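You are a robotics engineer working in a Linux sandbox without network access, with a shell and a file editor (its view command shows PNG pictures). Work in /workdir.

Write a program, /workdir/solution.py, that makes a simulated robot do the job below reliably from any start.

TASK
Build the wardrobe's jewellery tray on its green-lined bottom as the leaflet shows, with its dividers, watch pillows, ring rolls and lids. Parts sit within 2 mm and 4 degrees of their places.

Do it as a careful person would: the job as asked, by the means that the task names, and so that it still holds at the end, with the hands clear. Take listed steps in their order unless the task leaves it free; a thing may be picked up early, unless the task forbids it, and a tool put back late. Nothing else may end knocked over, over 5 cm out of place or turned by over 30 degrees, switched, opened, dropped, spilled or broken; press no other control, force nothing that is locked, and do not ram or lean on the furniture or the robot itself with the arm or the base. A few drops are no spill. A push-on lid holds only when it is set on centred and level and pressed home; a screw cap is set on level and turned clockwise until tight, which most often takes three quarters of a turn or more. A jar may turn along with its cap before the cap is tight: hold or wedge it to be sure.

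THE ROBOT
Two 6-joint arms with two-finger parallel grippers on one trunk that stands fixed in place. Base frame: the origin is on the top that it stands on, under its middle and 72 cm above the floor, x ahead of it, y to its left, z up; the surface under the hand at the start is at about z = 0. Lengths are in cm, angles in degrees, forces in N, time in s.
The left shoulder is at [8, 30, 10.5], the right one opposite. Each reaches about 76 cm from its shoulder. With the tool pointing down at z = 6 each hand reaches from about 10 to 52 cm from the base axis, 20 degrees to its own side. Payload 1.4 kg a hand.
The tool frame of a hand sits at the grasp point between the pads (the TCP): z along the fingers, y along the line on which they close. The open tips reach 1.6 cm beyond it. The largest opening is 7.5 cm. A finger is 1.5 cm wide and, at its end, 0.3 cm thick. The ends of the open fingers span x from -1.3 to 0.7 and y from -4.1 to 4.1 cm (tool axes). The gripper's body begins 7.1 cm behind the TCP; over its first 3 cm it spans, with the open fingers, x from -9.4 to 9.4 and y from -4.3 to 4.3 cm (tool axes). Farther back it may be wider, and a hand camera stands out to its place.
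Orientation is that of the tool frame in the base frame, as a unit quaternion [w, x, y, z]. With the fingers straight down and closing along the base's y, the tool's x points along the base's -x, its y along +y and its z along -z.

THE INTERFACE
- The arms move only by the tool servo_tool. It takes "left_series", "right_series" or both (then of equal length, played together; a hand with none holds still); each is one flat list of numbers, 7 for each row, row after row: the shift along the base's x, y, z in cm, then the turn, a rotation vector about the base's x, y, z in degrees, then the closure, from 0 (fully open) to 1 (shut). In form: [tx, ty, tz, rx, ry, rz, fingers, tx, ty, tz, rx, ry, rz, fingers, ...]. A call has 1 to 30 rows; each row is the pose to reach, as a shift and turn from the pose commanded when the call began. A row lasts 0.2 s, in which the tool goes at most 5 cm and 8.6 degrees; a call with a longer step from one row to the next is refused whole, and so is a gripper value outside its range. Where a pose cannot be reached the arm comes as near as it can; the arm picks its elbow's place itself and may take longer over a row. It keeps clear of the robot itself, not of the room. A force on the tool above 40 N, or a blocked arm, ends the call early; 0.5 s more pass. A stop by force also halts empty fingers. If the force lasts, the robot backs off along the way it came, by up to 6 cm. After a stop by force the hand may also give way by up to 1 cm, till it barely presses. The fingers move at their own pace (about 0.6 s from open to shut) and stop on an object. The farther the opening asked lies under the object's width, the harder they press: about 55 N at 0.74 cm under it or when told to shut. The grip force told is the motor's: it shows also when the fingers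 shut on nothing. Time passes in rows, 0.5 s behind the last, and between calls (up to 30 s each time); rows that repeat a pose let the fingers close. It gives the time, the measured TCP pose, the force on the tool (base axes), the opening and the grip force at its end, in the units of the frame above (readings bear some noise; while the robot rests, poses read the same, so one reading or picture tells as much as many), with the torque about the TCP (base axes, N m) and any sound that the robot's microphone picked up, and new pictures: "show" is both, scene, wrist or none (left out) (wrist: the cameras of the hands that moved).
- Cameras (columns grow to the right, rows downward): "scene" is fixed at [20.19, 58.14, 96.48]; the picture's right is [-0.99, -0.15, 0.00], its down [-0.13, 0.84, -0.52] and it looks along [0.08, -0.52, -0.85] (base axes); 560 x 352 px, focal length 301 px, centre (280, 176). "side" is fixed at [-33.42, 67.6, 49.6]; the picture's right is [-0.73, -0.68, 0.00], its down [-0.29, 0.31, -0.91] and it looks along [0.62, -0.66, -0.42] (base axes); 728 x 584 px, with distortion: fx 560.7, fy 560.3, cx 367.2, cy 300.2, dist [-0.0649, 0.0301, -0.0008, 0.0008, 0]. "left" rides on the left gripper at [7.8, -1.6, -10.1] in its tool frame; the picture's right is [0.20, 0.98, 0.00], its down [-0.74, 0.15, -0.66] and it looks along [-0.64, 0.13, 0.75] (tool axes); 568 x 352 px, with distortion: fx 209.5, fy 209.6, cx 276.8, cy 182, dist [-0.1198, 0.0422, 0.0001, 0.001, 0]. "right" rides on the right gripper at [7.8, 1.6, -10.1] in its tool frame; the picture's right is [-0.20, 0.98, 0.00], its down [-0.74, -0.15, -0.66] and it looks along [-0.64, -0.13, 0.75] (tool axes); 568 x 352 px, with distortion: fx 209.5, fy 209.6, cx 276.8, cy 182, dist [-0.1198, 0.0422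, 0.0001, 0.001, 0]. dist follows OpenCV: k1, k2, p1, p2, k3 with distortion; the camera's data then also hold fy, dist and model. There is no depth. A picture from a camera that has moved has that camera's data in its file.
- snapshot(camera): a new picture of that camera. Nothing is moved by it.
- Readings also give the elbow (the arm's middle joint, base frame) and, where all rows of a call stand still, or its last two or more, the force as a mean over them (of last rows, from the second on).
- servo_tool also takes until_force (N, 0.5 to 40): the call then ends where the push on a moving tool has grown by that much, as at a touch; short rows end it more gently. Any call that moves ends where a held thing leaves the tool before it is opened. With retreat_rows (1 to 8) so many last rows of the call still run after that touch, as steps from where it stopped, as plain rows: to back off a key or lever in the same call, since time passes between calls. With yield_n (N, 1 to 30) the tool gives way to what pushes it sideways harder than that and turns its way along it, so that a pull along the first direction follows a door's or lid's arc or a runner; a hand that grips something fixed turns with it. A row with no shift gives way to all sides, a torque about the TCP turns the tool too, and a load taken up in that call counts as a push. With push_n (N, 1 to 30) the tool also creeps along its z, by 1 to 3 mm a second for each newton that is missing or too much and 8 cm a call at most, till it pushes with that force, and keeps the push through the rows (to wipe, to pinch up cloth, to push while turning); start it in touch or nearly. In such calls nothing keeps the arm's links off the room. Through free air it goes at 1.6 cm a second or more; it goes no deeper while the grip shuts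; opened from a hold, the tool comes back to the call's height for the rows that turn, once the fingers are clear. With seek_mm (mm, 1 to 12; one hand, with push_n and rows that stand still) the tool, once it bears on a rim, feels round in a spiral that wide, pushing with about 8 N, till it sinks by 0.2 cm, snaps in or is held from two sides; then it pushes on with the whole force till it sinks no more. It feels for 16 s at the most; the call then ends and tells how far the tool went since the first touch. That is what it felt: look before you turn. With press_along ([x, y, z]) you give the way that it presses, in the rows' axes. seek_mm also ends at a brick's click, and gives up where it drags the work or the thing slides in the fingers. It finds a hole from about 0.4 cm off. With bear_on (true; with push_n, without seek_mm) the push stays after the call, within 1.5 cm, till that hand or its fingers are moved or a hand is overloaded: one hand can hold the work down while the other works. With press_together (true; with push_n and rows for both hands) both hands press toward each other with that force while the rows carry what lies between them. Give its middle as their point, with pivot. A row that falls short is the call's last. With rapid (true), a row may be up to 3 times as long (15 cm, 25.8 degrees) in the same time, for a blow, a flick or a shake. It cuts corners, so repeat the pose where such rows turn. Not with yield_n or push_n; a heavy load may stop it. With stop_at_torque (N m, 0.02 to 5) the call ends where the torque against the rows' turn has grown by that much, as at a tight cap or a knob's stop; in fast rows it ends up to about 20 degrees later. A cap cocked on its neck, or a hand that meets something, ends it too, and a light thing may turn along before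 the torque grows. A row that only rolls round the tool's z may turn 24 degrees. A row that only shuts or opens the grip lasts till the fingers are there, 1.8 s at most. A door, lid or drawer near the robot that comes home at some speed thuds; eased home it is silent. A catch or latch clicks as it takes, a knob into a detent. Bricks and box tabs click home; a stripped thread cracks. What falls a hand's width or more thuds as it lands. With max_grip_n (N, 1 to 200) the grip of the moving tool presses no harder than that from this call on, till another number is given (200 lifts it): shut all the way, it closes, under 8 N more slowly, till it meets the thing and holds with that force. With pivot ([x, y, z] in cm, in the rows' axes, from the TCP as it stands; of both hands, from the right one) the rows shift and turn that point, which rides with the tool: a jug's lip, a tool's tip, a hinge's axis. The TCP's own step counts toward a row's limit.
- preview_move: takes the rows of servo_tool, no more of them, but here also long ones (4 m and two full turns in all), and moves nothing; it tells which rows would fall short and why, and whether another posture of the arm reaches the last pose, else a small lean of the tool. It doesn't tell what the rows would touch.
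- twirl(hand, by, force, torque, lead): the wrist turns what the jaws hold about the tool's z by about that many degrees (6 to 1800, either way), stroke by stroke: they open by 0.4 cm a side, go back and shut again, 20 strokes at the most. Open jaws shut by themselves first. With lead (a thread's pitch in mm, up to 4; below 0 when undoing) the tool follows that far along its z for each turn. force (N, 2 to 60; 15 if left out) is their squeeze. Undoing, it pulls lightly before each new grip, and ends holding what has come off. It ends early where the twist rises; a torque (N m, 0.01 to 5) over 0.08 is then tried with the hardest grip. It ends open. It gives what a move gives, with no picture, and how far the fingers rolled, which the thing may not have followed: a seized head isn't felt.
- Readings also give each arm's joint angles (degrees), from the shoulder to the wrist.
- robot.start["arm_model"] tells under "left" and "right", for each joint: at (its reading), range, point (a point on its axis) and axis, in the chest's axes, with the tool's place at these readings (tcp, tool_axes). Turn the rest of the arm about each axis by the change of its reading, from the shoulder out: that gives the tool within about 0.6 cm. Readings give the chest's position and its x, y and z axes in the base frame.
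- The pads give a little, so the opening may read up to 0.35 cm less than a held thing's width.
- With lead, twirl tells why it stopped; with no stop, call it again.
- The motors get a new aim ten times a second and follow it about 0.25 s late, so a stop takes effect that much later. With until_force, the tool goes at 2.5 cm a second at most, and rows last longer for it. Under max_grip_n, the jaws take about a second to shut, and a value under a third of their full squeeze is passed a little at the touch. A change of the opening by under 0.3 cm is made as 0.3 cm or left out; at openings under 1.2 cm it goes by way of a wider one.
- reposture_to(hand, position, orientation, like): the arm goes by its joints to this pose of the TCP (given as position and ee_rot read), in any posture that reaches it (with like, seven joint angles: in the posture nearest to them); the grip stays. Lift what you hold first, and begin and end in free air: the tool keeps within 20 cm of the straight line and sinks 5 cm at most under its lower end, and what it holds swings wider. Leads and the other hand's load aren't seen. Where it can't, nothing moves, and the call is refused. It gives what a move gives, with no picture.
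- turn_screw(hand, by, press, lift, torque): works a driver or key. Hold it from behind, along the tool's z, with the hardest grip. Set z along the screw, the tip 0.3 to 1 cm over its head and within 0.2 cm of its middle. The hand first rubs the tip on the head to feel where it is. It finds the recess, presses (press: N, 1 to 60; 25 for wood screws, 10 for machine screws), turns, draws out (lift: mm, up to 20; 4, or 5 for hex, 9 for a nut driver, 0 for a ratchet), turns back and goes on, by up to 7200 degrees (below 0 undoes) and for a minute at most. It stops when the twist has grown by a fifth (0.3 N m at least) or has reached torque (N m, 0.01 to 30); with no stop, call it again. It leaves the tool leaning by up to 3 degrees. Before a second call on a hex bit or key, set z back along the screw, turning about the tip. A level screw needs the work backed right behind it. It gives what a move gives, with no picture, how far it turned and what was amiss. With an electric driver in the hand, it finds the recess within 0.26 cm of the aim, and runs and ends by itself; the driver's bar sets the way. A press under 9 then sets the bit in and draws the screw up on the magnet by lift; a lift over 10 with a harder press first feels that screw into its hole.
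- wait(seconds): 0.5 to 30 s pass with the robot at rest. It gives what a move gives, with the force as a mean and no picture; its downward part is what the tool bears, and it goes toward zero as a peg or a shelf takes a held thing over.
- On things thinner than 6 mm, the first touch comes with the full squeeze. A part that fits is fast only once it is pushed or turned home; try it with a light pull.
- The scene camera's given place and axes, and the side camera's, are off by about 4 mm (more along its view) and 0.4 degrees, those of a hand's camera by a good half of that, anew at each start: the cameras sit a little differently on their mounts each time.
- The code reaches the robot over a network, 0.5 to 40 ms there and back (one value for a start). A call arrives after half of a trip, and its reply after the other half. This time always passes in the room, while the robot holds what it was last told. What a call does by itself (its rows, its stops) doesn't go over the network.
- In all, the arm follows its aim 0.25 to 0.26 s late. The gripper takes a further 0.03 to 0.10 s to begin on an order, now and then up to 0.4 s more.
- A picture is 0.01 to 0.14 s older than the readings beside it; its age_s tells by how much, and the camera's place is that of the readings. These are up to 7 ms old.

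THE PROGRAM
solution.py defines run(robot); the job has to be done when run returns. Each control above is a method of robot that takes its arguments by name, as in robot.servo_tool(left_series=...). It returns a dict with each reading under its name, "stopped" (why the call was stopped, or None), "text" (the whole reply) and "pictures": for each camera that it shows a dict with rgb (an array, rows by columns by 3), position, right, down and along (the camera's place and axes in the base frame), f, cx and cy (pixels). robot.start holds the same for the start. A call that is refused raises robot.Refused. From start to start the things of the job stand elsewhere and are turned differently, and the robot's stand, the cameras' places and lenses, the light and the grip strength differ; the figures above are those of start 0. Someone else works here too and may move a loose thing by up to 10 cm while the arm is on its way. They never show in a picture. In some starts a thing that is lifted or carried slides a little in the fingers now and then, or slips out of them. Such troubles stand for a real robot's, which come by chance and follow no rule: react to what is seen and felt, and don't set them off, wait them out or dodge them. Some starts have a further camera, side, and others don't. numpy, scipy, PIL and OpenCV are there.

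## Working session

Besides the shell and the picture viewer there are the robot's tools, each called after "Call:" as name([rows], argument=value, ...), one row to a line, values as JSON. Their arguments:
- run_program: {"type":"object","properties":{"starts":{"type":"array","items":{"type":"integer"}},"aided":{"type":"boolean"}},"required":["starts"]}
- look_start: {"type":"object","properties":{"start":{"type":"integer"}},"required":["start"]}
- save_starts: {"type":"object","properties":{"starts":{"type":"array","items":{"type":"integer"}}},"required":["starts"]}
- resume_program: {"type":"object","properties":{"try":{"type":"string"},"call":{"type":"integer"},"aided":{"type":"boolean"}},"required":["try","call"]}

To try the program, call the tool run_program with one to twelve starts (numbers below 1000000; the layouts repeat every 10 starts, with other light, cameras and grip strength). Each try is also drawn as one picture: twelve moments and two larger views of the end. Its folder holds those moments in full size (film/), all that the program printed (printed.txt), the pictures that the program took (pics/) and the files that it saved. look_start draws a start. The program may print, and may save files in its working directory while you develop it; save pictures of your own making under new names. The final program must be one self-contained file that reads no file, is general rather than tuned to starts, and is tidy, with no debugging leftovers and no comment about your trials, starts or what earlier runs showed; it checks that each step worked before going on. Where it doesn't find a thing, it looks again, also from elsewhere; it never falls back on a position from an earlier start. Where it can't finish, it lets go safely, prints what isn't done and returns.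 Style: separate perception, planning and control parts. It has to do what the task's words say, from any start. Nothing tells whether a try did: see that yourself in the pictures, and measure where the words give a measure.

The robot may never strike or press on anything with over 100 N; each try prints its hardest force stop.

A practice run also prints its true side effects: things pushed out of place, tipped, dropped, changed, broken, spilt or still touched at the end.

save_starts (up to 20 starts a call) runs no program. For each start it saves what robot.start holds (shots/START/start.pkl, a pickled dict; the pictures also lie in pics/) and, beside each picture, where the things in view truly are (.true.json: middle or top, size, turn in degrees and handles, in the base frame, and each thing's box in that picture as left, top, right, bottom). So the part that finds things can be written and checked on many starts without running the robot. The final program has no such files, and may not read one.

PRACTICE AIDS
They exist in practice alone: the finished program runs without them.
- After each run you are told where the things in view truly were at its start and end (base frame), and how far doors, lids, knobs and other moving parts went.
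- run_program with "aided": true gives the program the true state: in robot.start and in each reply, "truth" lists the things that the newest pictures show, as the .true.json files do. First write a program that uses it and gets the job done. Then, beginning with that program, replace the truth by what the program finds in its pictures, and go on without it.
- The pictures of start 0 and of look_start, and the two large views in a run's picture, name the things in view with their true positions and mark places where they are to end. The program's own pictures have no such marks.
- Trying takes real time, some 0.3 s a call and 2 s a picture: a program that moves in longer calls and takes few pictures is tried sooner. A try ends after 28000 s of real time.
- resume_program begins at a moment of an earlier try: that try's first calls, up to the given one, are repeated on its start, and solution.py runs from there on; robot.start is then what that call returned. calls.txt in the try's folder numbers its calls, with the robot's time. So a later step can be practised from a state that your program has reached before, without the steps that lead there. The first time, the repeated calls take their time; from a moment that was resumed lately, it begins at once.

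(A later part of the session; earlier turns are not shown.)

```bash
cd /workdir; cat src/35_tracker.py
```

```text
# ======================================================================================
# Perception: tracking the things, the hands and the cameras in one Kalman filter
# ======================================================================================

class Frame:
    """A pose that is estimated relative to its parent's."""

    def __init__(self, tracker, value, spread, parent=None):
        self.value, self.parent = value, parent
        self.slot = tracker.enrol(self, spread)

    def moved(self, value, step):
        return nudge(value, step)

    @property
    def pose(self):
        return self.parent.pose @ self.value if self.parent else self.value

    def jacobian(self, size):
        """The frame's twist about the base origin for a change of each state."""
        J = self.parent.jacobian(size) if self.parent else np.zeros((6, size))
        axes = self.parent.pose[:3, :3] if self.parent else np.eye(3)
        J[:, self.slot] += screws(axes, self.pose[:3, 3])
        return J


class Body(Frame):
    """A thing in the room."""

    def __init__(self, tracker, kind, value, spread):
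        super().__init__(tracker, value, spread)
        self.kind, self.shape, self.place = kind, SHAPES[kind], None
        tracker.bodies.append(self)

    @property
    def middle(self):
        return apply(self.pose, self.shape.middle)


class Hand(Frame):
    """Where a tool truly is: the motors' readings, corrected by errors that are estimated."""
    BASE, OFFSET, SAG, PLAY = slice(0, 6), slice(6, 12), slice(12, 15), slice(15, 21)
    PLAY_SPREAD = np.array([.13, .07, .07, .08, .1, .12])

    def __init__(self, tracker, start, side):
        spread = np.r_[1, 1, .4, .8, .8, .8, [2] * 6, [.6] * 3, self.PLAY_SPREAD]
        super().__init__(tracker, np.zeros(len(spread)), spread)
        self.side, self.chain = side, Chain(start, side)
        self.joints = self.chain.inverse(read_pose(start, side))
        self.opening = start[side + '_gripper_width']

    def moved(self, value, step):
        return value + step

    def levers(self, q):
        """How far the hand's weight is out from each pitch joint, in arm lengths."""
        links = self.chain.links(q * (0, 1, 1, 1, 1, 1))
        weight = links[5][..., X, 3] + 3 * links[5][..., X, Z]
        return np.stack([weight - link[..., X, 3] for link in links[1:4]], -1) / 30

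    def bend(self, q):
        """How far the joints lie from their readings, but for their play."""
        return self.value[self.OFFSET] + (self.value[self.SAG] * self.levers(q)) @ np.eye(6)[1:4]

    def stand(self):
        """How the whole arm is displaced."""
        return nudge(pose(self.chain.base), self.value[self.BASE]) @ pose(-self.chain.base)

    def true_joints(self):
        return self.joints + self.bend(self.joints) + self.value[self.PLAY]

    @property
    def pose(self):
        return self.stand() @ self.chain.forward(self.true_joints())

    def readings_for(self, poses):
        """The joint readings at which the tool truly has these poses."""
        q = self.chain.inverse(inv(self.stand()) @ poses)
        return q - self.bend(q - self.value[self.OFFSET])

    def pose_at(self, q):
        """The true tool pose at joint readings."""
        return self.stand() @ self.chain.forward(q + self.bend(q))

    def balls_at(self, q):
        return apply(self.stand(), self.chain.balls(q + self.bend(q)))

    def jacobian(self, size):
        links = self.stand() @ np.array(self.chain.links(self.true_joints())[:6])
        axes = links[range(6), :3, (Z, Y, Y, Y, X, Z)] * np.array([-1, 1, 1, 1, -1, -1])[:, None]
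        joints = np.c_[np.radians(np.cross(links[:, :3, 3], axes)), axes].T
        J = np.zeros((6, size))
        J[:, self.slot] = np.c_[screws(np.eye(3), links[0, :3, 3]), joints,
                                joints[:, 1:4] * self.levers(self.joints), joints]
        return J


class Support(namedtuple('Support', 'expected share')):
    """How many edge points of a body a view should show, and the share that it does."""

    @property
    def poor(self):
        return self.share < .35


def best_shift(scores, start, basis, rng):
    """The mix of the basis' columns, each with a unit prior, that moves edge points from
    their start offsets onto the best scores. Narrows down a cloud of random mixes."""
    rows, middle = np.arange(len(scores))[:, None], scores.shape[1] // 2
    cloud = 1.4 * rng.normal(size=(basis.shape[1], 1500))
    sizes = norm(basis, axis=0) / np.sqrt(len(scores)) + 1e-6
    for blur in np.geomspace(max(1, .3 * norm(sizes)), .8, 4):
        width = int(6 * blur)
        bell = np.exp(-.5 * (np.arange(-width, width + 1) / (2 * blur)) ** 2)
        smooth = ndimage.grey_dilation(np.log(scores + 1e-3), structure=np.log(bell)[None])
        where = np.rint(middle + 2 * (start[:, None] + basis @ cloud)).astype(int)
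        merit = np.exp(smooth)[rows, np.clip(where, 0, 2 * middle)].sum(0) \
            / np.sqrt(len(scores)) - .15 * (cloud ** 2).sum(0)
        elite = cloud[:, np.argsort(-merit)[:30]]
        spread = np.minimum(.6, .7 * blur / sizes)[:, None]
        cloud = np.c_[elite, np.tile(elite, 20) + spread * rng.normal(size=(len(elite), 600))]
    return elite[:, 0]


class Tracker:
    """Fits the models of all things to the edges in each new picture."""

    def __init__(self, start):
        self.covariance, self.frames, self.bodies = np.zeros((0, 0)), [], []
        self.hands = {side: Hand(self, start, side) for side in SIDES}
        self.cameras, self.whites = {}, {}
        for name, picture in start['pictures'].items():
            if name in SIDES:
                mount = inv(read_pose(start, name)) @ camera_pose(picture)
                self.cameras[name] = Frame(self, mount, [.2] * 3 + [.25] * 3, self.hands[name])
            else:
                self.cameras[name] = Frame(self, camera_pose(picture), [.5] * 3 + [.35] * 3)

    @property
    def size(self):
        return len(self.covariance)

    def enrol(self, frame, spread):
        slot = slice(self.size, self.size + len(spread))
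        self.frames.append(frame)
        self.covariance = np.pad(self.covariance, (0, len(spread)))
        self.loosen(slot, spread)
        return slot

    def loosen(self, slot, spread):
        """Adds doubt to some states."""
        self.covariance[slot, slot] += np.diag(np.square(spread, dtype=float))

    def forget(self, slot, spread):
        """Drops all that was known of some states."""
        self.covariance[slot, :] = self.covariance[:, slot] = 0
        self.loosen(slot, spread)

    def put(self, body, value, spread, parent=None):
        """Starts anew from a guess at a body's pose."""
        body.value, body.parent = value, parent
        self.forget(body.slot, spread)

    def attach(self, body, parent, spread):
        """Lets a body move with another frame from now on, or with none."""
        old, T = body.jacobian(self.size), body.pose
        body.parent, body.value = parent, inv(parent.pose) @ T if parent else T
        carried = body.jacobian(self.size)
        own = carried[:, body.slot].copy()
        carried[:, body.slot] = 0
        change = np.eye(self.size)
        change[body.slot] = np.linalg.solve(own, old - carried)
        self.covariance = change @ self.covariance @ change.T
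        self.loosen(body.slot, spread)

    def follow(self, reply, loaded=False):
        """Takes in the readings after a move."""
        for side, hand in self.hands.items():
            joints = hand.chain.inverse(read_pose(reply, side))
            travel = np.abs(joints - hand.joints).max()
            hand.joints, hand.opening = joints, reply[side + '_gripper_width']
            if travel > .1:
                offset, play = (slice(hand.slot.start + part.start, hand.slot.start + part.stop)
                                for part in (hand.OFFSET, hand.PLAY))
                self.loosen(offset, np.full(6, .012 * np.sqrt(travel)))
                self.forget(play, hand.PLAY_SPREAD * (2.5 if loaded else 1))
                hand.value[hand.PLAY] = 0

    def relative_rows(self, body, other, points, directions):
        """How points of a body move along directions against another frame, for each state."""
        J = body.jacobian(self.size) - (other.jacobian(self.size) if other else 0)
        return np.c_[directions, np.radians(np.cross(points, directions))] @ J

    def doubt(self, body, other, point):
        """The standard deviation of a point of a body against another frame, per base axis."""
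        J = self.relative_rows(body, other, np.tile(apply(body.pose, point), (3, 1)), np.eye(3))
        return np.sqrt(np.diag(J @ self.covariance @ J.T))

    def constrain(self, body, other, points, axis, level, spread):
        """Takes in that points of a body lie at a level on an axis of another frame."""
        frame = other.pose if other else np.eye(4)
        points = apply(body.pose, points)
        J = self.relative_rows(body, other, points, np.tile(frame[:3, axis], (len(points), 1)))
        error = apply(inv(frame), points)[:, axis] - level
        gain = self.covariance @ J.T @ inv(J @ self.covariance @ J.T + spread ** 2 * np.eye(len(J)))
        self.set_state(self.state(), -gain @ error)
        self.covariance -= gain @ J @ self.covariance

    def state(self):
        return [frame.value for frame in self.frames]

    def set_state(self, state, step):
        for frame, value in zip(self.frames, state):
            frame.value = frame.moved(value, step[frame.slot])

    def scene(self, camera):
        things, balls = [(body.shape, body.pose) for body in self.bodies], []
        for side, hand in self.hands.items():
            things.append((gripper_shape(side, hand.opening), hand.pose))
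            arm = np.c_[hand.balls_at(hand.joints), BALL_RADII]
            balls.append(arm[LINK_BALLS[:, 0] < 3] if side == camera else arm)
        return Scene(things, np.vstack(balls + [MAST_BALLS]))

    def view(self, camera, picture):
        view = View(picture, self.whites.setdefault(camera, []))
        view.camera, view.pose = camera, self.cameras[camera].pose
        return view

    def linearise(self, view):
        """The edges to expect in a view, and how each state would move them, in pixels."""
        camera = self.cameras[view.camera]
        view.pose = camera.pose
        edges = expected_edges(view, self.scene(view.camera), len(self.bodies))
        if edges is None:
            return None, None
        slopes = np.stack([((view.project(edges.point + d)[0] - edges.uv) * edges.across).sum(1)
                           for d in 1e-3 * np.eye(3)], 1) / 1e-3
        J = np.zeros((len(slopes), self.size))
        for index in np.unique(edges.owner):
            own = edges.owner == index
            J[own] = self.relative_rows(self.bodies[index], camera, edges.point[own], slopes[own])
        return edges, J

    def search(self, view):
        """A first step for a view: the camera and then each doubtful body is tried in many
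        poses, and takes the one that meets the most edges."""
        step, rng = np.zeros(self.size), np.random.default_rng(0)
        edges, J = self.linearise(view)
        if edges is None:
            return step
        doubt = np.sqrt(np.maximum(((J @ self.covariance) * J).sum(1), 0))
        reach = int(np.clip(3 * np.percentile(doubt, 98), 3, 40))
        scores = edge_scores(view, edges, reach)[0].astype(np.float32)
        camera = self.cameras[view.camera]
        frames = [camera.parent] * bool(camera.parent) + [camera]
        groups = [(np.r_[tuple(f.slot for f in frames)], edges.worth > .5)]
        groups += [(np.r_[body.slot], (edges.worth > .5) & (edges.owner == index))
                   for index, body in enumerate(self.bodies)]
        for states, rows in groups:
            values, vectors = np.linalg.eigh(self.covariance[np.ix_(states, states)])
            root = vectors * np.sqrt(np.maximum(values, 0))
            if rows.sum() < 6:
                continue
            u, sizes, v = np.linalg.svd(J[rows][:, states] @ root, full_matrices=False)
            if norm(sizes) / np.sqrt(rows.sum()) > 1:
                best = best_shift(scores[rows], J[rows] @ step, (u * sizes)[:, :6], rng)
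                step[states] += root @ v[:6].T @ best
        return step

    def observe(self, view):
        """Fits everything to a view. Tells for each body how many edge points should show
        and what share of them does."""
        for body in self.bodies:
            self.loosen(body.slot, [.004] * 3 + [.02] * 3)
        state, prior, step = self.state(), self.covariance, self.search(view)
        support = {body: Support(0, 0) for body in self.bodies}
        for reach in (4, 2.5, 2):
            self.set_state(state, step)
            edges, J = self.linearise(view)
            if edges is None:
                self.set_state(state, 0 * step)
                return support
            scores, exact = edge_scores(view, edges, reach)
            best = np.arange(len(J)), (scores * np.exp(-.8 * (exact / reach) ** 2)).argmax(1)
            trust, target = scores[best], exact[best] + J @ step
            believed = np.array([reach > 2 or not s.poor for s in support.values()])[edges.owner]
            weight = trust * edges.worth * believed / (1 if view.camera in SIDES else 6)
            for tolerance in np.geomspace(.7 * reach, .7, 4):
                weighted = J.T * (weight / (1 + ((J @ step - target) / tolerance) ** 2) ** 2)
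                gain = np.linalg.solve(np.eye(self.size) + prior @ (weighted @ J), prior)
                step = gain @ (weighted @ target)
            edges.met = np.minimum(1, 2 * trust) * np.exp(-.5 * (J @ step - target) ** 2)
            for index, body in enumerate(self.bodies):
                worth = edges.worth * (edges.owner == index)
                support[body] = Support(worth.sum(), worth @ edges.met / max(worth.sum(), 1e-9))
        self.set_state(state, step)
        self.covariance = (gain + gain.T) / 2
        for body, seen in support.items():
            if body.parent is None and body.kind != BOTTOM and seen.expected > 5:
                self.loosen(body.slot, max(0, .75 - seen.share) * np.array([.6, .6, 0, 0, 0, 3]))
        view.pose, view.edges = self.cameras[view.camera].pose, edges
        return support
```

```bash
cd /workdir; cat src/50_planner.py; cat dev/lib.py dev/aid.py dev/t10.py tools.py
```

```text
# ======================================================================================
# Planning: grasps, set-down spots and paths
# ======================================================================================

LIMIT_MARGIN = 2.5      # degrees kept from the joint limits
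HALF_TURN = turn(Z, 180)

# A way to hold a part: the tool's pose in the part's frame, the part's width there, the
# opening on the way in, how far back the tips clear the part, and how unwelcome it is.
Grasp = namedtuple('Grasp', 'pose width opening depth cost')

# Where a board is held to be fitted: so that the hand's camera sees the end that goes in first.
FITTING_OFFSET = {LONG_WALL: 6.4, SHORT_WALL: 1.6, LONG_DIVIDER: 6.2, SHORT_DIVIDER: 1.3}

# How far above its place a part first meets the tray, and how far above it is let go.
ENTRY = {LONG_WALL: 1, SHORT_WALL: 4.5, LONG_DIVIDER: 4.5, SHORT_DIVIDER: 4.5,
         ROLL: 3.6, PILLOW: 4.5, LID: 1.3}
RELEASE = {ROLL: 2.25, PILLOW: 1.9}


def is_upright(T):
    return T[Z, Z] > .8


def upright_grasps(kind, fitting, may_lean=False):
    """Grasps from above on a standing part; those for fitting it, or any."""
    length, width, height = SHAPES[kind].size
    offsets, yaws, level, spare = [0], (0, 180), height - .5, 2.4
    if kind == LID:
        yaws, level, width = range(0, 360, 30), height + .15, 1.2
    elif kind in BOARDS:
        offsets = [FITTING_OFFSET[kind]] if fitting else \
            [x for x in (0, 1.5, -1.5, 6.2, -6.2, 10.5, -10.5) if abs(x) < length / 2 - 2]
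    else:
        level, spare = height - .15 - .25 * (kind == PILLOW), 2
    leans = (0, -8, 8, -16, 16) if may_lean else (0,)
    return [Grasp(turn(Z, yaw) @ shift(offset, 0, level) @ turn(X, lean) @ turn(Y, tilt) @ DOWN
                  @ HALF_TURN, width, width + spare, height - level + FINGERTIP + .9,
                  abs(tilt) / 12 + abs(lean) / 3 + abs(offset) / 6 * (not fitting)
                  + .3 * (yaw % 90 > 0))
            for yaw in yaws for offset in offsets for lean in leans
            for tilt in (0, -10, 10, -20, 20, -30, -40)]


def lying_grasps(body):
    """Grasps across the height of a part that lies on its side."""
    length, thickness, height = body.shape.size
    on_side = turn(X, -90 * np.sign(body.pose[Z, Y]))
    level = max(FINGERTIP + .2 - thickness / 2, .2)
    offsets = [x for x in (2.2, -2.2, 4.5, -4.5, 8, -8) if abs(x) < length / 2 - 1]
    return [Grasp(shift(z=height / 2) @ on_side @ turn(Z, yaw) @ shift(offset, 0, level)
                  @ turn(Y, tilt) @ DOWN @ HALF_TURN, height, height + 2.4, thickness + 1.2,
                  abs(tilt) / 12 + abs(abs(offset) - 4.5) / 6)
            for yaw in (0, 180) for offset in offsets for tilt in (0, -10, 10, -20, 20, -30)]


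def seats(kind, place):
    """The poses in which a part fills a place: those without grooves go in either way round."""
    return [place] if kind in (LONG_WALL, SHORT_WALL) else [place, place @ HALF_TURN]


class Planner:
    """Chooses how to hold things and where to move, on the tracker's picture of the room."""

    def __init__(self, tracker):
        self.tracker, self.rng = tracker, np.random.default_rng(0)
        self.tray, self.bare_table = None, None

    # ---------------------------------------------------------------- clearance

    def distance(self, points, skip=()):
        """How far points are from the nearest thing that no hand holds."""
        least = np.full(points.shape[:-1], 99.)
        low, high = points.reshape(-1, 3).min(0), points.reshape(-1, 3).max(0)
        for body in self.tracker.bodies:
            gap = norm(np.maximum(0, np.maximum(low - body.middle, body.middle - high)))
            if body not in skip and not isinstance(body.parent, Hand) \
                    and gap < norm(body.shape.size) / 2 + 9:
                least = np.minimum(least, body.shape.hull.distance(apply(inv(body.pose), points)))
        return least

    def hand_balls(self, side, q, opening, load):
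        """Centres and radii of all that moves with an arm; load is a part and its grasp."""
        hand = self.tracker.hands[side]
        points = finger_points(opening)
        if load:
            points = np.vstack([points, apply(inv(load[1]), load[0].shape.skin)])
        return np.concatenate([hand.balls_at(q), apply_each(hand.pose_at(q), points)], -2), \
            np.r_[BALL_RADII, np.zeros(len(points))]

    def load_of(self, side):
        hand = self.tracker.hands[side]
        return next(((b, inv(b.value)) for b in self.tracker.bodies if b.parent is hand), None)

    def clearance(self, side, q, opening, load=None, skip=(), partner=None):
        """The least distance, for each posture, from the room and from the other arm's balls."""
        centres, radii = self.hand_balls(side, q, opening, load)
        lower = np.flatnonzero(LINK_BALLS[:, 0] < 2)
        upper = np.setdiff1d(np.arange(len(radii)), lower)
        room = np.minimum(self.distance(centres[:, upper], skip), centres[:, upper, Z]) - radii[upper]
        ends = centres[:, len(BALL_RADII) - 6:, None] - centres[:, None, lower]
        own = norm(ends, axis=3) - radii[len(BALL_RADII) - 6:, None] - radii[lower]
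        fixed = MAST_BALLS if partner is None else np.vstack([MAST_BALLS, partner])
        others = cdist(centres.reshape(-1, 3), fixed[:, :3]) - fixed[:, 3]
        others = others.min(1).reshape(len(q), -1) - radii
        return np.min([room.min(1), own.min((1, 2)), others.min(1)], 0)

    def partner_balls(self, side):
        """The balls of the other arm, as it stands."""
        other = self.tracker.hands[other_side(side)]
        return np.c_[self.hand_balls(other.side, other.joints, other.opening,
                                     self.load_of(other.side))]

    # ---------------------------------------------------------------- paths

    def reach(self, side, poses):
        """The joint readings for tool poses, and their margins from the limits."""
        hand = self.tracker.hands[side]
        q = hand.readings_for(poses)
        return q, hand.chain.margin(q)

    def path(self, side, goal):
        """Postures from the present one to the goal: the shortest clear way of many tried."""
        hand, partner, load = self.tracker.hands[side], self.partner_balls(side), self.load_of(side)
        start = hand.joints

        def clearance(q):
            return self.clearance(side, q, hand.opening, load, partner=partner)

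        def length(way):
            return norm(np.diff(way, axis=0) * (1, 1, 1, .6, .6, .4), axis=1).sum()

        ends, ways = clearance(np.array([start, goal])), [np.array([start, goal])]
        for wildness in np.linspace(.1, 1, 260):
            shares = np.sort(self.rng.uniform(-.1, 1.1, self.rng.integers(1, 4)).clip(0, 1))
            stops = start + np.outer(shares, goal - start)
            stops += self.rng.uniform(0, 1) * (RAISED - stops) * (0, 1, 1, 1, 1, 0)
            stops += wildness * self.rng.normal(size=stops.shape) * (12, 10, 12, 12, 6, 35)
            if hand.chain.margin(stops).min() > LIMIT_MARGIN:
                ways.append(np.vstack([start, stops, goal]))
        best, best_lack = None, np.inf
        for way in sorted(ways, key=length):
            q = np.vstack([np.linspace(a, b, 2 + int(np.abs(b - a).max() / 2))[1:]
                           for a, b in zip(way, way[1:])])
            gone = np.cumsum(np.abs(np.diff(np.vstack([start, q]), axis=0)).max(1))
            wanted = np.minimum(3, np.minimum(ends[0] - .2 + gone / 12,
                                              ends[1] - .2 + (gone[-1] - gone) / 12))
            if (1 - clearance(q[::4]) / np.maximum(wanted[::4], .1)).max() >= best_lack:
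                continue
            lack = (1 - clearance(q) / np.maximum(wanted, .1)).max()
            if lack < best_lack:
                best, best_lack = q, lack
            if lack <= 0:
                break
        if best_lack > .7:
            raise Trouble(f'no clear way for the {side} arm')
        return best

    def highest(self, side, T, heights):
        """The tool pose raised by the first of these heights that the arm reaches."""
        poses = np.array([shift(z=height) @ T for height in heights])
        fine = self.reach(side, poses)[1] > LIMIT_MARGIN
        return poses[fine.argmax()] if fine.any() else T

    def rest(self, side):
        """A posture in which an arm is out of the other's way."""
        outward = -1 if side == 'left' else 1
        q = np.array([RAISED + (outward * azimuth, 0, 0, 0, 0, 0) for azimuth in (60, 75, 45, 90)])
        return q[np.argmax(np.minimum(self.clearance(side, q, FULL_OPENING), 5))]

    # ---------------------------------------------------------------- grasps

    def ranked(self, side, poses, costs):
        """Of candidates with some tool poses each: (cost, index, postures) of those that the arm
        reaches, the most comfortable first."""
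        q, margin = self.reach(side, poses)
        margin = margin.min(1)
        costs = costs + 8 / np.maximum(margin, 1) + np.abs(q[:, 0, 4] - 90) / 60
        return [(costs[i], i, q[i]) for i in np.argsort(costs) if margin[i] > LIMIT_MARGIN + .5]

    def picks(self, side, body, T, grasps):
        """Yields the grasps, with their costs, by which an arm can take a part from pose T."""
        tools = T @ np.array([grasp.pose for grasp in grasps])
        back = np.array([tool @ shift(z=-grasp.depth) for tool, grasp in zip(tools, grasps)])
        poses = np.stack([tools, back, shift(z=2.2) @ tools], 1)
        for cost, i, q in self.ranked(side, poses, np.array([grasp.cost for grasp in grasps])):
            if self.has_room(side, q, grasps[i].opening, (body,), .35):
                yield cost, grasps[i]

    def has_room(self, side, q, opening, skip, least):
        """Whether the fingers clear their surroundings by a little, and the arm by more."""
        centres, radii = self.hand_balls(side, q, opening, None)
        arm = centres[:, :len(BALL_RADII)]
        return self.clearance(side, q, opening, None, skip).min() > min(least, .1) \
            and (self.distance(arm, skip) - BALL_RADII).min() > .8 \
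            and self.distance(centres[:, len(BALL_RADII):], skip).min() > least

    def fittings(self, side, body, places, grasp):
        """Yields (cost, place, seat) for the places that an arm can fill with a grasp."""
        options = [(place, seat) for place in places for seat in seats(body.kind, place)]
        heights = (RELEASE.get(body.kind, 0), ENTRY[body.kind] + 1.3)
        parts = np.array([[self.tray.pose @ shift(z=h) @ seat for h in heights] for _, seat in options])
        in_tray = [b for b in self.tracker.bodies if self.tray in (b, b.parent)] + [body]
        for cost, i, q in self.ranked(side, parts @ grasp.pose, np.zeros(len(options))):
            if self.has_room(side, q, grasp.width + 1, in_tray, .5):
                yield cost, *options[i]

    def fitting_grasps(self, side, body, places):
        """The grasps with which an arm can fill one of the places, costed for that too."""
        found = [(grasp, next(self.fittings(side, body, places, grasp), None))
                 for grasp in upright_grasps(body.kind, fitting=True)]
        return [grasp._replace(cost=grasp.cost + fit[0]) for grasp, fit in found if fit]

    def direct_pick(self, bodies, places):
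        """The best (side, part, grasp) with which a part goes straight to a place, or None."""
        options = []
        for side in SIDES:
            grasps = self.fitting_grasps(side, bodies[0], places)
            for body in bodies:
                if grasps and is_upright(body.pose):
                    options += [(cost, side, body, grasp) for cost, grasp in
                                itertools.islice(self.picks(side, body, body.pose, grasps), 1)]
        return min(options, key=lambda option: option[0])[1:] if options else None

    def relay_pick(self, bodies, places):
        """A (side, part, grasp) with which a part can be put where it can be taken better."""
        for body in bodies:
            upright = is_upright(body.pose)
            grasps = upright_grasps(body.kind, False, may_lean=body.pose[Z, 3] < .5) if upright \
                else lying_grasps(body)
            options = [(cost, side, grasp) for side in SIDES for cost, grasp in
                       itertools.islice(self.picks(side, body, body.pose, grasps), 6)]
            for _, side, grasp in sorted(options, key=lambda option: option[0]):
                held = squared(grasp)
                if self.spot(side, body, held, places) is not None if upright \
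                        else self.hand_over(side, body, held):
                    return side, body, grasp
        return None

    def spot(self, side, body, grasp, places):
        """A pose on the bare table where an arm can leave a part for a fitting grasp, or None."""
        spots = np.array([flat(x, y, 0, yaw) for x, y, yaw in
                          self.rng.uniform((8, -60, -180), (58, 60, 180), (3000, 3))])
        outline = apply_each(spots, body.shape.skin[body.shape.skin[:, Z] < .01])
        room = self.distance(outline + (0, 0, .4), (body,)).min(1)
        spots = spots[(room > 1.5) & self.bare_table.holds(outline)]
        room = room[(room > 1.5) & self.bare_table.holds(outline)]
        tools = spots @ grasp.pose
        poses = np.stack([tools, tools @ shift(z=-grasp.depth), shift(z=2.2) @ tools], 1)
        takers = [(s, grasps) for s in SIDES if (grasps := self.fitting_grasps(s, body, places))]
        ease = np.full(len(spots), np.inf)
        for taker, grasps in takers if len(spots) else ():
            for other in grasps:
                margin = self.reach(taker, shift(z=3.2) @ spots @ other.pose)[1]
                ease = np.minimum(ease, np.where(margin > 6, other.cost + 12 / margin.clip(1), np.inf))
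        costs = ease + 6 / np.minimum(room, 6)
        for cost, i, q in self.ranked(side, poses, costs)[:40] if len(spots) else ():
            if np.isfinite(cost) and self.has_room(side, q, grasp.opening, (body,), .6) and \
                    any(next(self.picks(s, body, spots[i], g), None) for s, g in takers):
                return spots[i]
        return None

    def hand_over(self, side, body, grasp):
        """Where an arm can offer a part that it holds across its height, and the grasp with
        which the other takes it upright: (the part's pose, that grasp), or None."""
        taker = other_side(side)
        offers = np.array([flat(x, y, z, yaw) @ turn(X, roll) @ turn(Y, pitch)
                           for x, y, z, yaw, roll, pitch in self.rng.uniform(
                               (18, -14, 9, -180, -70, -20), (40, 14, 22, 180, 70, 20), (2500, 6))])
        options = []
        for _, i, q in self.ranked(side, (offers @ grasp.pose)[:, None], np.zeros(len(offers)))[:150]:
            grasps = [g for g in upright_grasps(body.kind, False)
                      if abs(g.pose[X, 3] - grasp.pose[X, 3]) > min(6, body.shape.size[X] / 2)]
            tools = offers[i] @ np.array([g.pose for g in grasps])
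            poses = np.stack([tools, tools @ shift(z=-5)], 1)
            options += [(cost + 8 / self.tracker.hands[side].chain.margin(q[0]), i, q, grasps[k], q2)
                        for cost, k, q2 in self.ranked(taker, poses, np.array([g.cost for g in grasps]))[:4]]
        for _, i, q, taken, q2 in sorted(options, key=lambda option: option[0])[:200]:
            giver = np.c_[self.hand_balls(side, q[0], grasp.opening, None)]
            if self.clearance(side, q, grasp.opening, (body, grasp.pose), (body,)).min() > 3 and \
                    self.clearance(taker, q2, taken.opening, None, (body,), giver).min() > 1.5:
                return offers[i], taken
        return None


def squared(grasp):
    """A grasp as it is once the pads have turned the part square to themselves."""
    closing = grasp.pose[:3, Y]
    axis = np.eye(3)[np.abs(closing).argmax()] * np.sign(closing[np.abs(closing).argmax()])
    return grasp._replace(pose=nudge(grasp.pose, np.r_[0, 0, 0, np.degrees(np.cross(closing, axis))]))
import sys,pickle,time,glob; sys.path[:0]=['/workdir','/workdir/dev']
from tools import *
for f in sorted(glob.glob('/workdir/src/[0-9]*.py')): exec(compile(open(f).read(),f,'exec'))
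np.set_printoptions(linewidth=200,precision=2,suppress=True)
exec(open('/workdir/dev/aid.py').read())
NAMES={'lined tray bottom':BOTTOM,'long tray wall':LONG_WALL,'short tray wall':SHORT_WALL,'long divider':LONG_DIVIDER,'short divider':SHORT_DIVIDER,'watch pillow':PILLOW,'ring roll':ROLL,'cell lid':LID,'long board holder':LONG_HOLDER,'short board holder':SHORT_HOLDER,'leaflet':LEAFLET}
def true_pose(t):
    k=NAMES[t['name']]; T=flat(*t['centre'][:2],t['foot_top_z'][0],t['yaw'])
    if 'HOLDER' in k.upper(): T=T@turn(Z,90*('short' in k))
    return k,T
def draw(view,scale=2):
    im=cv2.resize(view.rgb.astype(np.uint8),None,fx=scale,fy=scale,interpolation=cv2.INTER_CUBIC)
    E=getattr(view,'edges',None)
    if E is not None:
        for u,m,w in zip(E.uv,E.met,E.worth):
            x,y=((u+.5)*scale).astype(int); k=1+(w>.5 and scale>1.2); im[y:y+k,x:x+k]=(0,255,255) if m>.3 else (255,0,255)
    return im[::-1,::-1] if view.camera in SIDES else im
def aided_bodies(tr,things,noise=0,rng=np.random.default_rng(0)):
    uniq={}
    for t in things:
        if not any(t['name']==u['name'] and norm(np.subtract(t['centre'],u['centre']))<1 for u in uniq.values()): uniq[len(uniq)]=t
    for t in uniq.values():
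        k,T=true_pose(t); sp=np.array([.3,.3,.03,.3,.3,1.5])
        if t['tilt']>45: T=flat(*t['centre'][:2],.6,t['yaw'])@turn(X,90)@shift(z=-2.25)
        if k==BOTTOM: sp[2:5]=.2,.7,.7
        Body(tr,k,nudge(T,noise*rng.normal(size=6)*sp*[1,1,0,0,0,1]),sp)
    for kind,hk in ((LONG_DIVIDER,LONG_HOLDER),(SHORT_DIVIDER,SHORT_HOLDER)):
        if not any(b.kind==hk for b in tr.bodies):
            a,b=[b for b in tr.bodies if b.kind==kind]; w=min([c for c in tr.bodies if c.kind==SHORT_WALL],key=lambda c:norm(c.middle-a.middle)) if kind==SHORT_DIVIDER else None
            if (a.middle[0]>b.middle[0]) if w is None else norm(w.middle-a.middle)>norm(w.middle-b.middle): a,b=b,a
            c=a.middle*1.5-b.middle*.5; Body(tr,hk,flat(c[0],c[1],0,heading(a.pose)),[.3,.3,.03,.3,.3,1.5])
class AnyTable:
    def holds(self,P): return ((P[...,0]>8)&(P[...,0]<60)&(np.abs(P[...,1])<55)&(norm(np.abs(P[...,:2])-(6,30),axis=-1)>11)).all(-1)
LEAF={0:(60.5,-27,-90),1:(63.5,-50,-93),2:(63.5,-19,-90),3:(58,-53,-95),4:(59.9,-10,-90),5:(61,-11,-92),6:(60.5,-11,-100),7:(60,-9,-85),8:(61,-11,-90),9:(56.3,-17.4,-93)}
TRAYS=[(25,-2),(32,-9),(32,13),(29,-23),(48,25),(32,22.5),(33,22.5),(41,27),(26,23),(29,20)]
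def layout_of(things):
    c=[t for t in things if 'bottom' in t['name']][0]['centre'][:2]
    return int(np.argmin(norm(np.array(TRAYS)-c,axis=1)))
def with_leaflet(things):
    x,y,a=LEAF[layout_of(things)]
    return [t for t in things if t['name']!='leaflet']+[dict(name='leaflet',centre=[x,y,11.8],yaw=a,tilt=0,foot_top_z=[0,23])]
exec(open('/workdir/dev/lib.py').read())
for s in map(int,sys.argv[1:]):
    st=load(s); tr=Tracker(st); aided_bodies(tr,with_leaflet(truth(s)+truth(s+10)))
    pl=Planner(tr); pl.tray=[b for b in tr.bodies if b.kind==BOTTOM][0]; pl.bare_table=AnyTable(); t0=time.time(); out=[]
    if s==4: pl.tray.value=flat(36,23,.3,-169)
    if s==7: pl.tray.value=flat(36,27,.3,5)
    for side in SIDES: tr.hands[side].joints=pl.rest(side)
    def go(side,T):
        q,m=pl.reach(side,T); h=tr.hands[side]; path=pl.path(side,q); h.joints=q
        return path
    for kind,places in PLACES.items():
        places=list(places); todo=[b for b in tr.bodies if b.kind==kind]
        for it in range(8):
            if not places: break
            try:
                p=pl.direct_pick(todo,places); tag=''
                if not p: p=pl.relay_pick(todo,places); tag='*'
                if not p: out.append('NO %s'%kind); break
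                side,body,g=p; h=tr.hands[side]; tr.hands[other_side(side)].joints=pl.rest(other_side(side)); h.opening=g.opening
                T=body.pose@g.pose; go(side,pl.highest(side,T@shift(z=-g.depth),(4,2,0))); up=is_upright(body.pose)
                h.joints=pl.reach(side,pl.highest(side,T,(6.5,5,3.5,2.2)))[0]; g=squared(g); body.parent=h; body.value=inv(g.pose); h.opening=g.width
                if not up:
                    offer,g2=pl.hand_over(side,body,g); go(side,offer@g.pose); side=other_side(side); h=tr.hands[side]; h.opening=g2.opening; go(side,offer@g2.pose@shift(z=-5)); tag+='H'
                    h.joints=pl.reach(side,offer@g2.pose)[0]; g=g2; body.parent=h; body.value=inv(g.pose); tr.hands[other_side(side)].joints=pl.rest(other_side(side))
                if tag:
                    S=pl.spot(side,body,g,places); go(side,pl.highest(side,S@g.pose,(5,3.5,2.2))); body.parent=None; body.value=S; tag+='(%d,%d,%d)'%(*S[:2,3],heading(S))
                else:
                    c,place,seat=next(pl.fittings(side,body,places,g)); go(side,pl.tray.pose@shift(z=ENTRY[kind]+1.3)@seat@g.pose)
                    body.parent=pl.tray; body.value=seat; places=[p for p in places if p is not place]; todo.remove(body)
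                out.append('%s:%s%d%s'%(''.join(w[0] for w in kind.split()),side[0].upper(),np.degrees(np.arccos(min(1,abs(g.pose[2,2])))).round(),tag))
            except Trouble as e: out.append(str(e)); break
    print(s,'%.0fs'%(time.time()-t0),*out)
import pickle, json, numpy as np, cv2
def load(s): return pickle.load(open(f'/workdir/shots/{s}/start.pkl','rb'))
def truth(s):
    out={}
    import glob
    seen=[]
    for f in sorted(glob.glob(f'/workdir/shots/{s}/pics/*.true.json')):
        for t in json.load(open(f))['things']:
            key=(t['name'],tuple(t['centre']))
            if key not in out: out[key]=t
    return list(out.values())
def save(path,rgb,scale=1,interp=cv2.INTER_CUBIC):
    if scale!=1: rgb=cv2.resize(rgb,None,fx=scale,fy=scale,interpolation=interp)
    cv2.imwrite(path,rgb[...,::-1] if rgb.ndim==3 else rgb)
def sheet(ims,cols,path,scale=1,rot=False):
    ims=[i[::-1,::-1] if rot else i for i in ims]
    ims=[cv2.resize(i,None,fx=scale,fy=scale,interpolation=cv2.INTER_CUBIC if scale>1 else cv2.INTER_AREA) if scale!=1 else i for i in ims]
    h=max(i.shape[0] for i in ims); w=max(i.shape[1] for i in ims)
    rows=(len(ims)+cols-1)//cols
    S=np.zeros((rows*h,cols*w,3),np.uint8)
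    for k,i in enumerate(ims):
        S[k//cols*h:k//cols*h+i.shape[0],k%cols*w:k%cols*w+i.shape[1]]=i
        cv2.putText(S,str(k),(k%cols*w+3,k//cols*h+14),0,.5,(255,255,0),1)
    save(path,S)
```

View /workdir/start0/pics/000_side.png

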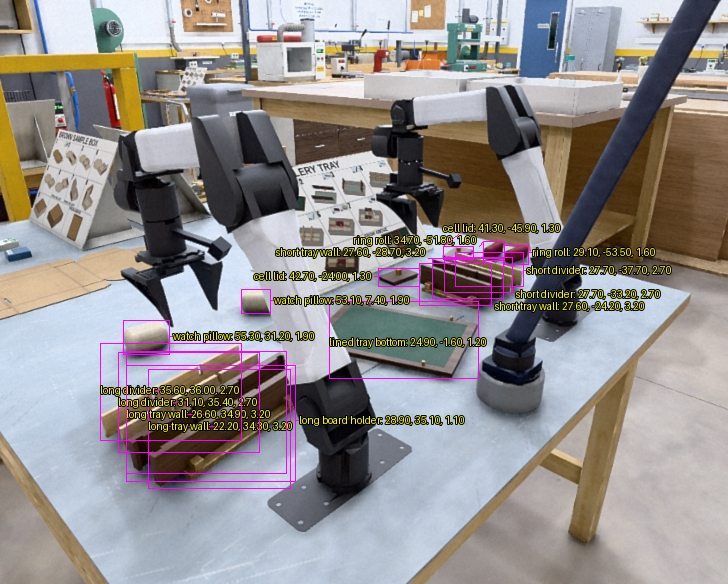

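```bash
cd /workdir; cat exlib2.py body.py; cat dev/t7.py; ls runs
```

```text
class Arm:
    def __init__(s,robot,side):
        s.r=robot; s.side=side; s.last=robot.start; s.K=Kin(robot.start,side)
        s.p=np.array(robot.start[side+'_position'],float); s.R=q2R(robot.start[side+'_ee_rot']); s.g=0.
    def meas(s): return np.array(s.last[s.side+'_position']), q2R(s.last[s.side+'_ee_rot'])
    def q(s): return np.array(s.last[s.side+'_joint angles'])[[0,1,3,4,5,6]]
    def move(s,p=None,R=None,g=None,step=4.,astep=8.,hold=0,show='none',**kw):
        p=s.p if p is None else np.array(p,float); R=s.R if R is None else R; g=s.g if g is None else g
        q,e,m=s.K.ik(p,R,s.q())
        if e>.05 or m<1: print('UNREACHABLE',p,e,m,q.round()); return None
        while True:
            d=p-s.p; w=torv(R@s.R.T)
            n=max(1,int(np.ceil(max(np.linalg.norm(d)/step,np.linalg.norm(w)/astep))))
            m=min(n,30-hold)
            rows=[]
            for i in list(range(1,m+1))+[m]*hold: rows+=list(d*i/n)+list(w*i/n)+[g]
            s.last=s.r.servo_tool(**{s.side+'_series':[float(x) for x in rows]},show=show if m==n else 'none',**kw)
            s.p=s.p+d*m/n; s.R=rv(w*m/n)@s.R; s.g=g
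            LOG.append(dict(side=s.side,cp=s.p.copy(),cR=s.R.copy(),rep=s.last))
            mp,mR=s.meas()

            if 'out of reach' in s.last['text']: print(s.last['text']); raise SystemExit
            if s.last['stopped']: print('STOP',s.last['stopped']); s.p,s.R=s.meas(); break
            if m==n: break
        return s.last
def run(robot):
    rng=np.random.default_rng(1); out=[]
    side='left'; a=Arm(robot,side); K=a.K
    def play(qs,**kw):
        rows=[]
        for q in qs:
            p,R=K.fk(q); rows+=list(p-a.p)+list(torv(R@a.R.T))+[0]
        a.last=robot.servo_tool(left_series=[float(x) for x in rows],show='none',**kw); a.p,a.R=p,R
        mp,mR=a.meas(); return np.r_[mp-p,torv(mR@R.T)], K.ik(mp,mR,a.q())[0]-q
    f=open('log.txt','w')
    for P,R in (([32,14,9],down(20,0)),):
        a.move(P,R); q0=K.ik(a.p,a.R,a.q())[0]
        J=K.fk(q0,True)[2]; up=np.degrees(np.linalg.solve(J,[0,0,1,0,0,0]))
        D=np.array([.8,1.5,-1.5,1.2,1.2,1.2]); D2=np.array([.6,1.4,-1.4,.9,.8,.8])
        def dith(q,D,a,b,n,u=0): return [q+D*f*(-1)**i+up*u*max(0,1-i/(n*.7)) for i,f in enumerate(np.linspace(a,b,n))]+[q]
        pats={'same':lambda q:dith(q0,D,1.3,.1,20),
          'long':lambda q:dith(q,D,1.3,.1,29),
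          'long2':lambda q:dith(q,D,1.,.3,29),
          'long3':lambda q:dith(q,D2,1.,.2,29),
          'small':lambda q:dith(q,D2,.7,.2,29),
          'short':lambda q:dith(q,D2,1.2,.2,10),
          'big':lambda q:dith(q,D2,2,.2,29),
          'desc':lambda q:dith(q,D2,1,.3,29,.8),
          'desc2':lambda q:dith(q,D2,.7,.4,29,.8),
          }
        for name,fn in pats.items():
            res=[play(fn(q0+rng.uniform(-.3,.3,6))) for i in range(14)]
            e=np.array([r[0] for r in res]); dq=np.array([r[1] for r in res])
            print(name,'mean',e.mean(0).round(2),'sd',e.std(0).round(3),'dq',dq.mean(0).round(2),dq.std(0).round(2),file=f)
        for i in range(5):
            r=robot.wait(seconds=.5); print(r['left_position'],r['left_ee_rot'],r['left_joint angles'],file=f)
    f.close()
exec(open('/workdir/dev/lib.py').read())
s=int(sys.argv[1])
st,L=pickle.load(open(f'runs/006_start{s}/log.pkl','rb'))
tr=Tracker(st); rng=np.random.default_rng(int(sys.argv[2])); T0=[]
things={(t['name'],round(t['centre'][0]),round(t['centre'][1])):t for t in st['truth']+truth(0)+[dict(name='short board holder',centre=[27.7,-31,1.1],yaw=-89,foot_top_z=[0,2])]}
for t in things.values():
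    k,T=true_pose(t); T0.append(T)
    sp=np.array([.4,.4,.03,.3,.3,2]); 
    if k==BOTTOM: sp[2:5]=.2,.7,.7
    Body(tr,k,nudge(T,rng.normal(size=6)*sp*[1,1,0,0,0,1]),sp)
ims=[]; k=0
for c in ('scene','side'):
    v=tr.view(c,st['pictures'][c]); t=time.time(); sup=tr.observe(v); print(c,round(time.time()-t,2),' '.join('%d/%.1f'%x for x in sup.values()))
    if c=='side': ims.append(draw(v,1.2))
for l in L:
    r=l['rep']; tr.follow(r)
    if not r['pictures']: continue
    k+=1
    if k%28 in (1,2,3,4,5): continue
    side=l['side']; t=time.time(); v=tr.view(side,r['pictures'][side]); before=tr.hands[side].pose; t1=time.time(); sup=tr.observe(v)
    print(side[0],'%.2f %.2f'%(t1-t,time.time()-t1),difference(tr.hands[side].pose,before),' '.join('%.1f'%x[1] if x[0]>10 else '-' for x in sup.values()))
    if k in (6,10,22,34,52): ims.append(draw(v,1.5))
G=T0[0]@inv(tr.bodies[0].pose); G=flat(*G[:2,3],0,heading(G))
print('ERR',' '.join('%.2f'%norm(difference(G@b.pose,T)[:2]) for b,T in zip(tr.bodies,T0)))
for h in tr.hands.values(): print(h.value[:15])
sheet(ims,2,'tmp/a.png')
002_start6
003_start0
004_start0
005_start0
006_start10
006_start20
006_start30
007_start0
008_start0
```

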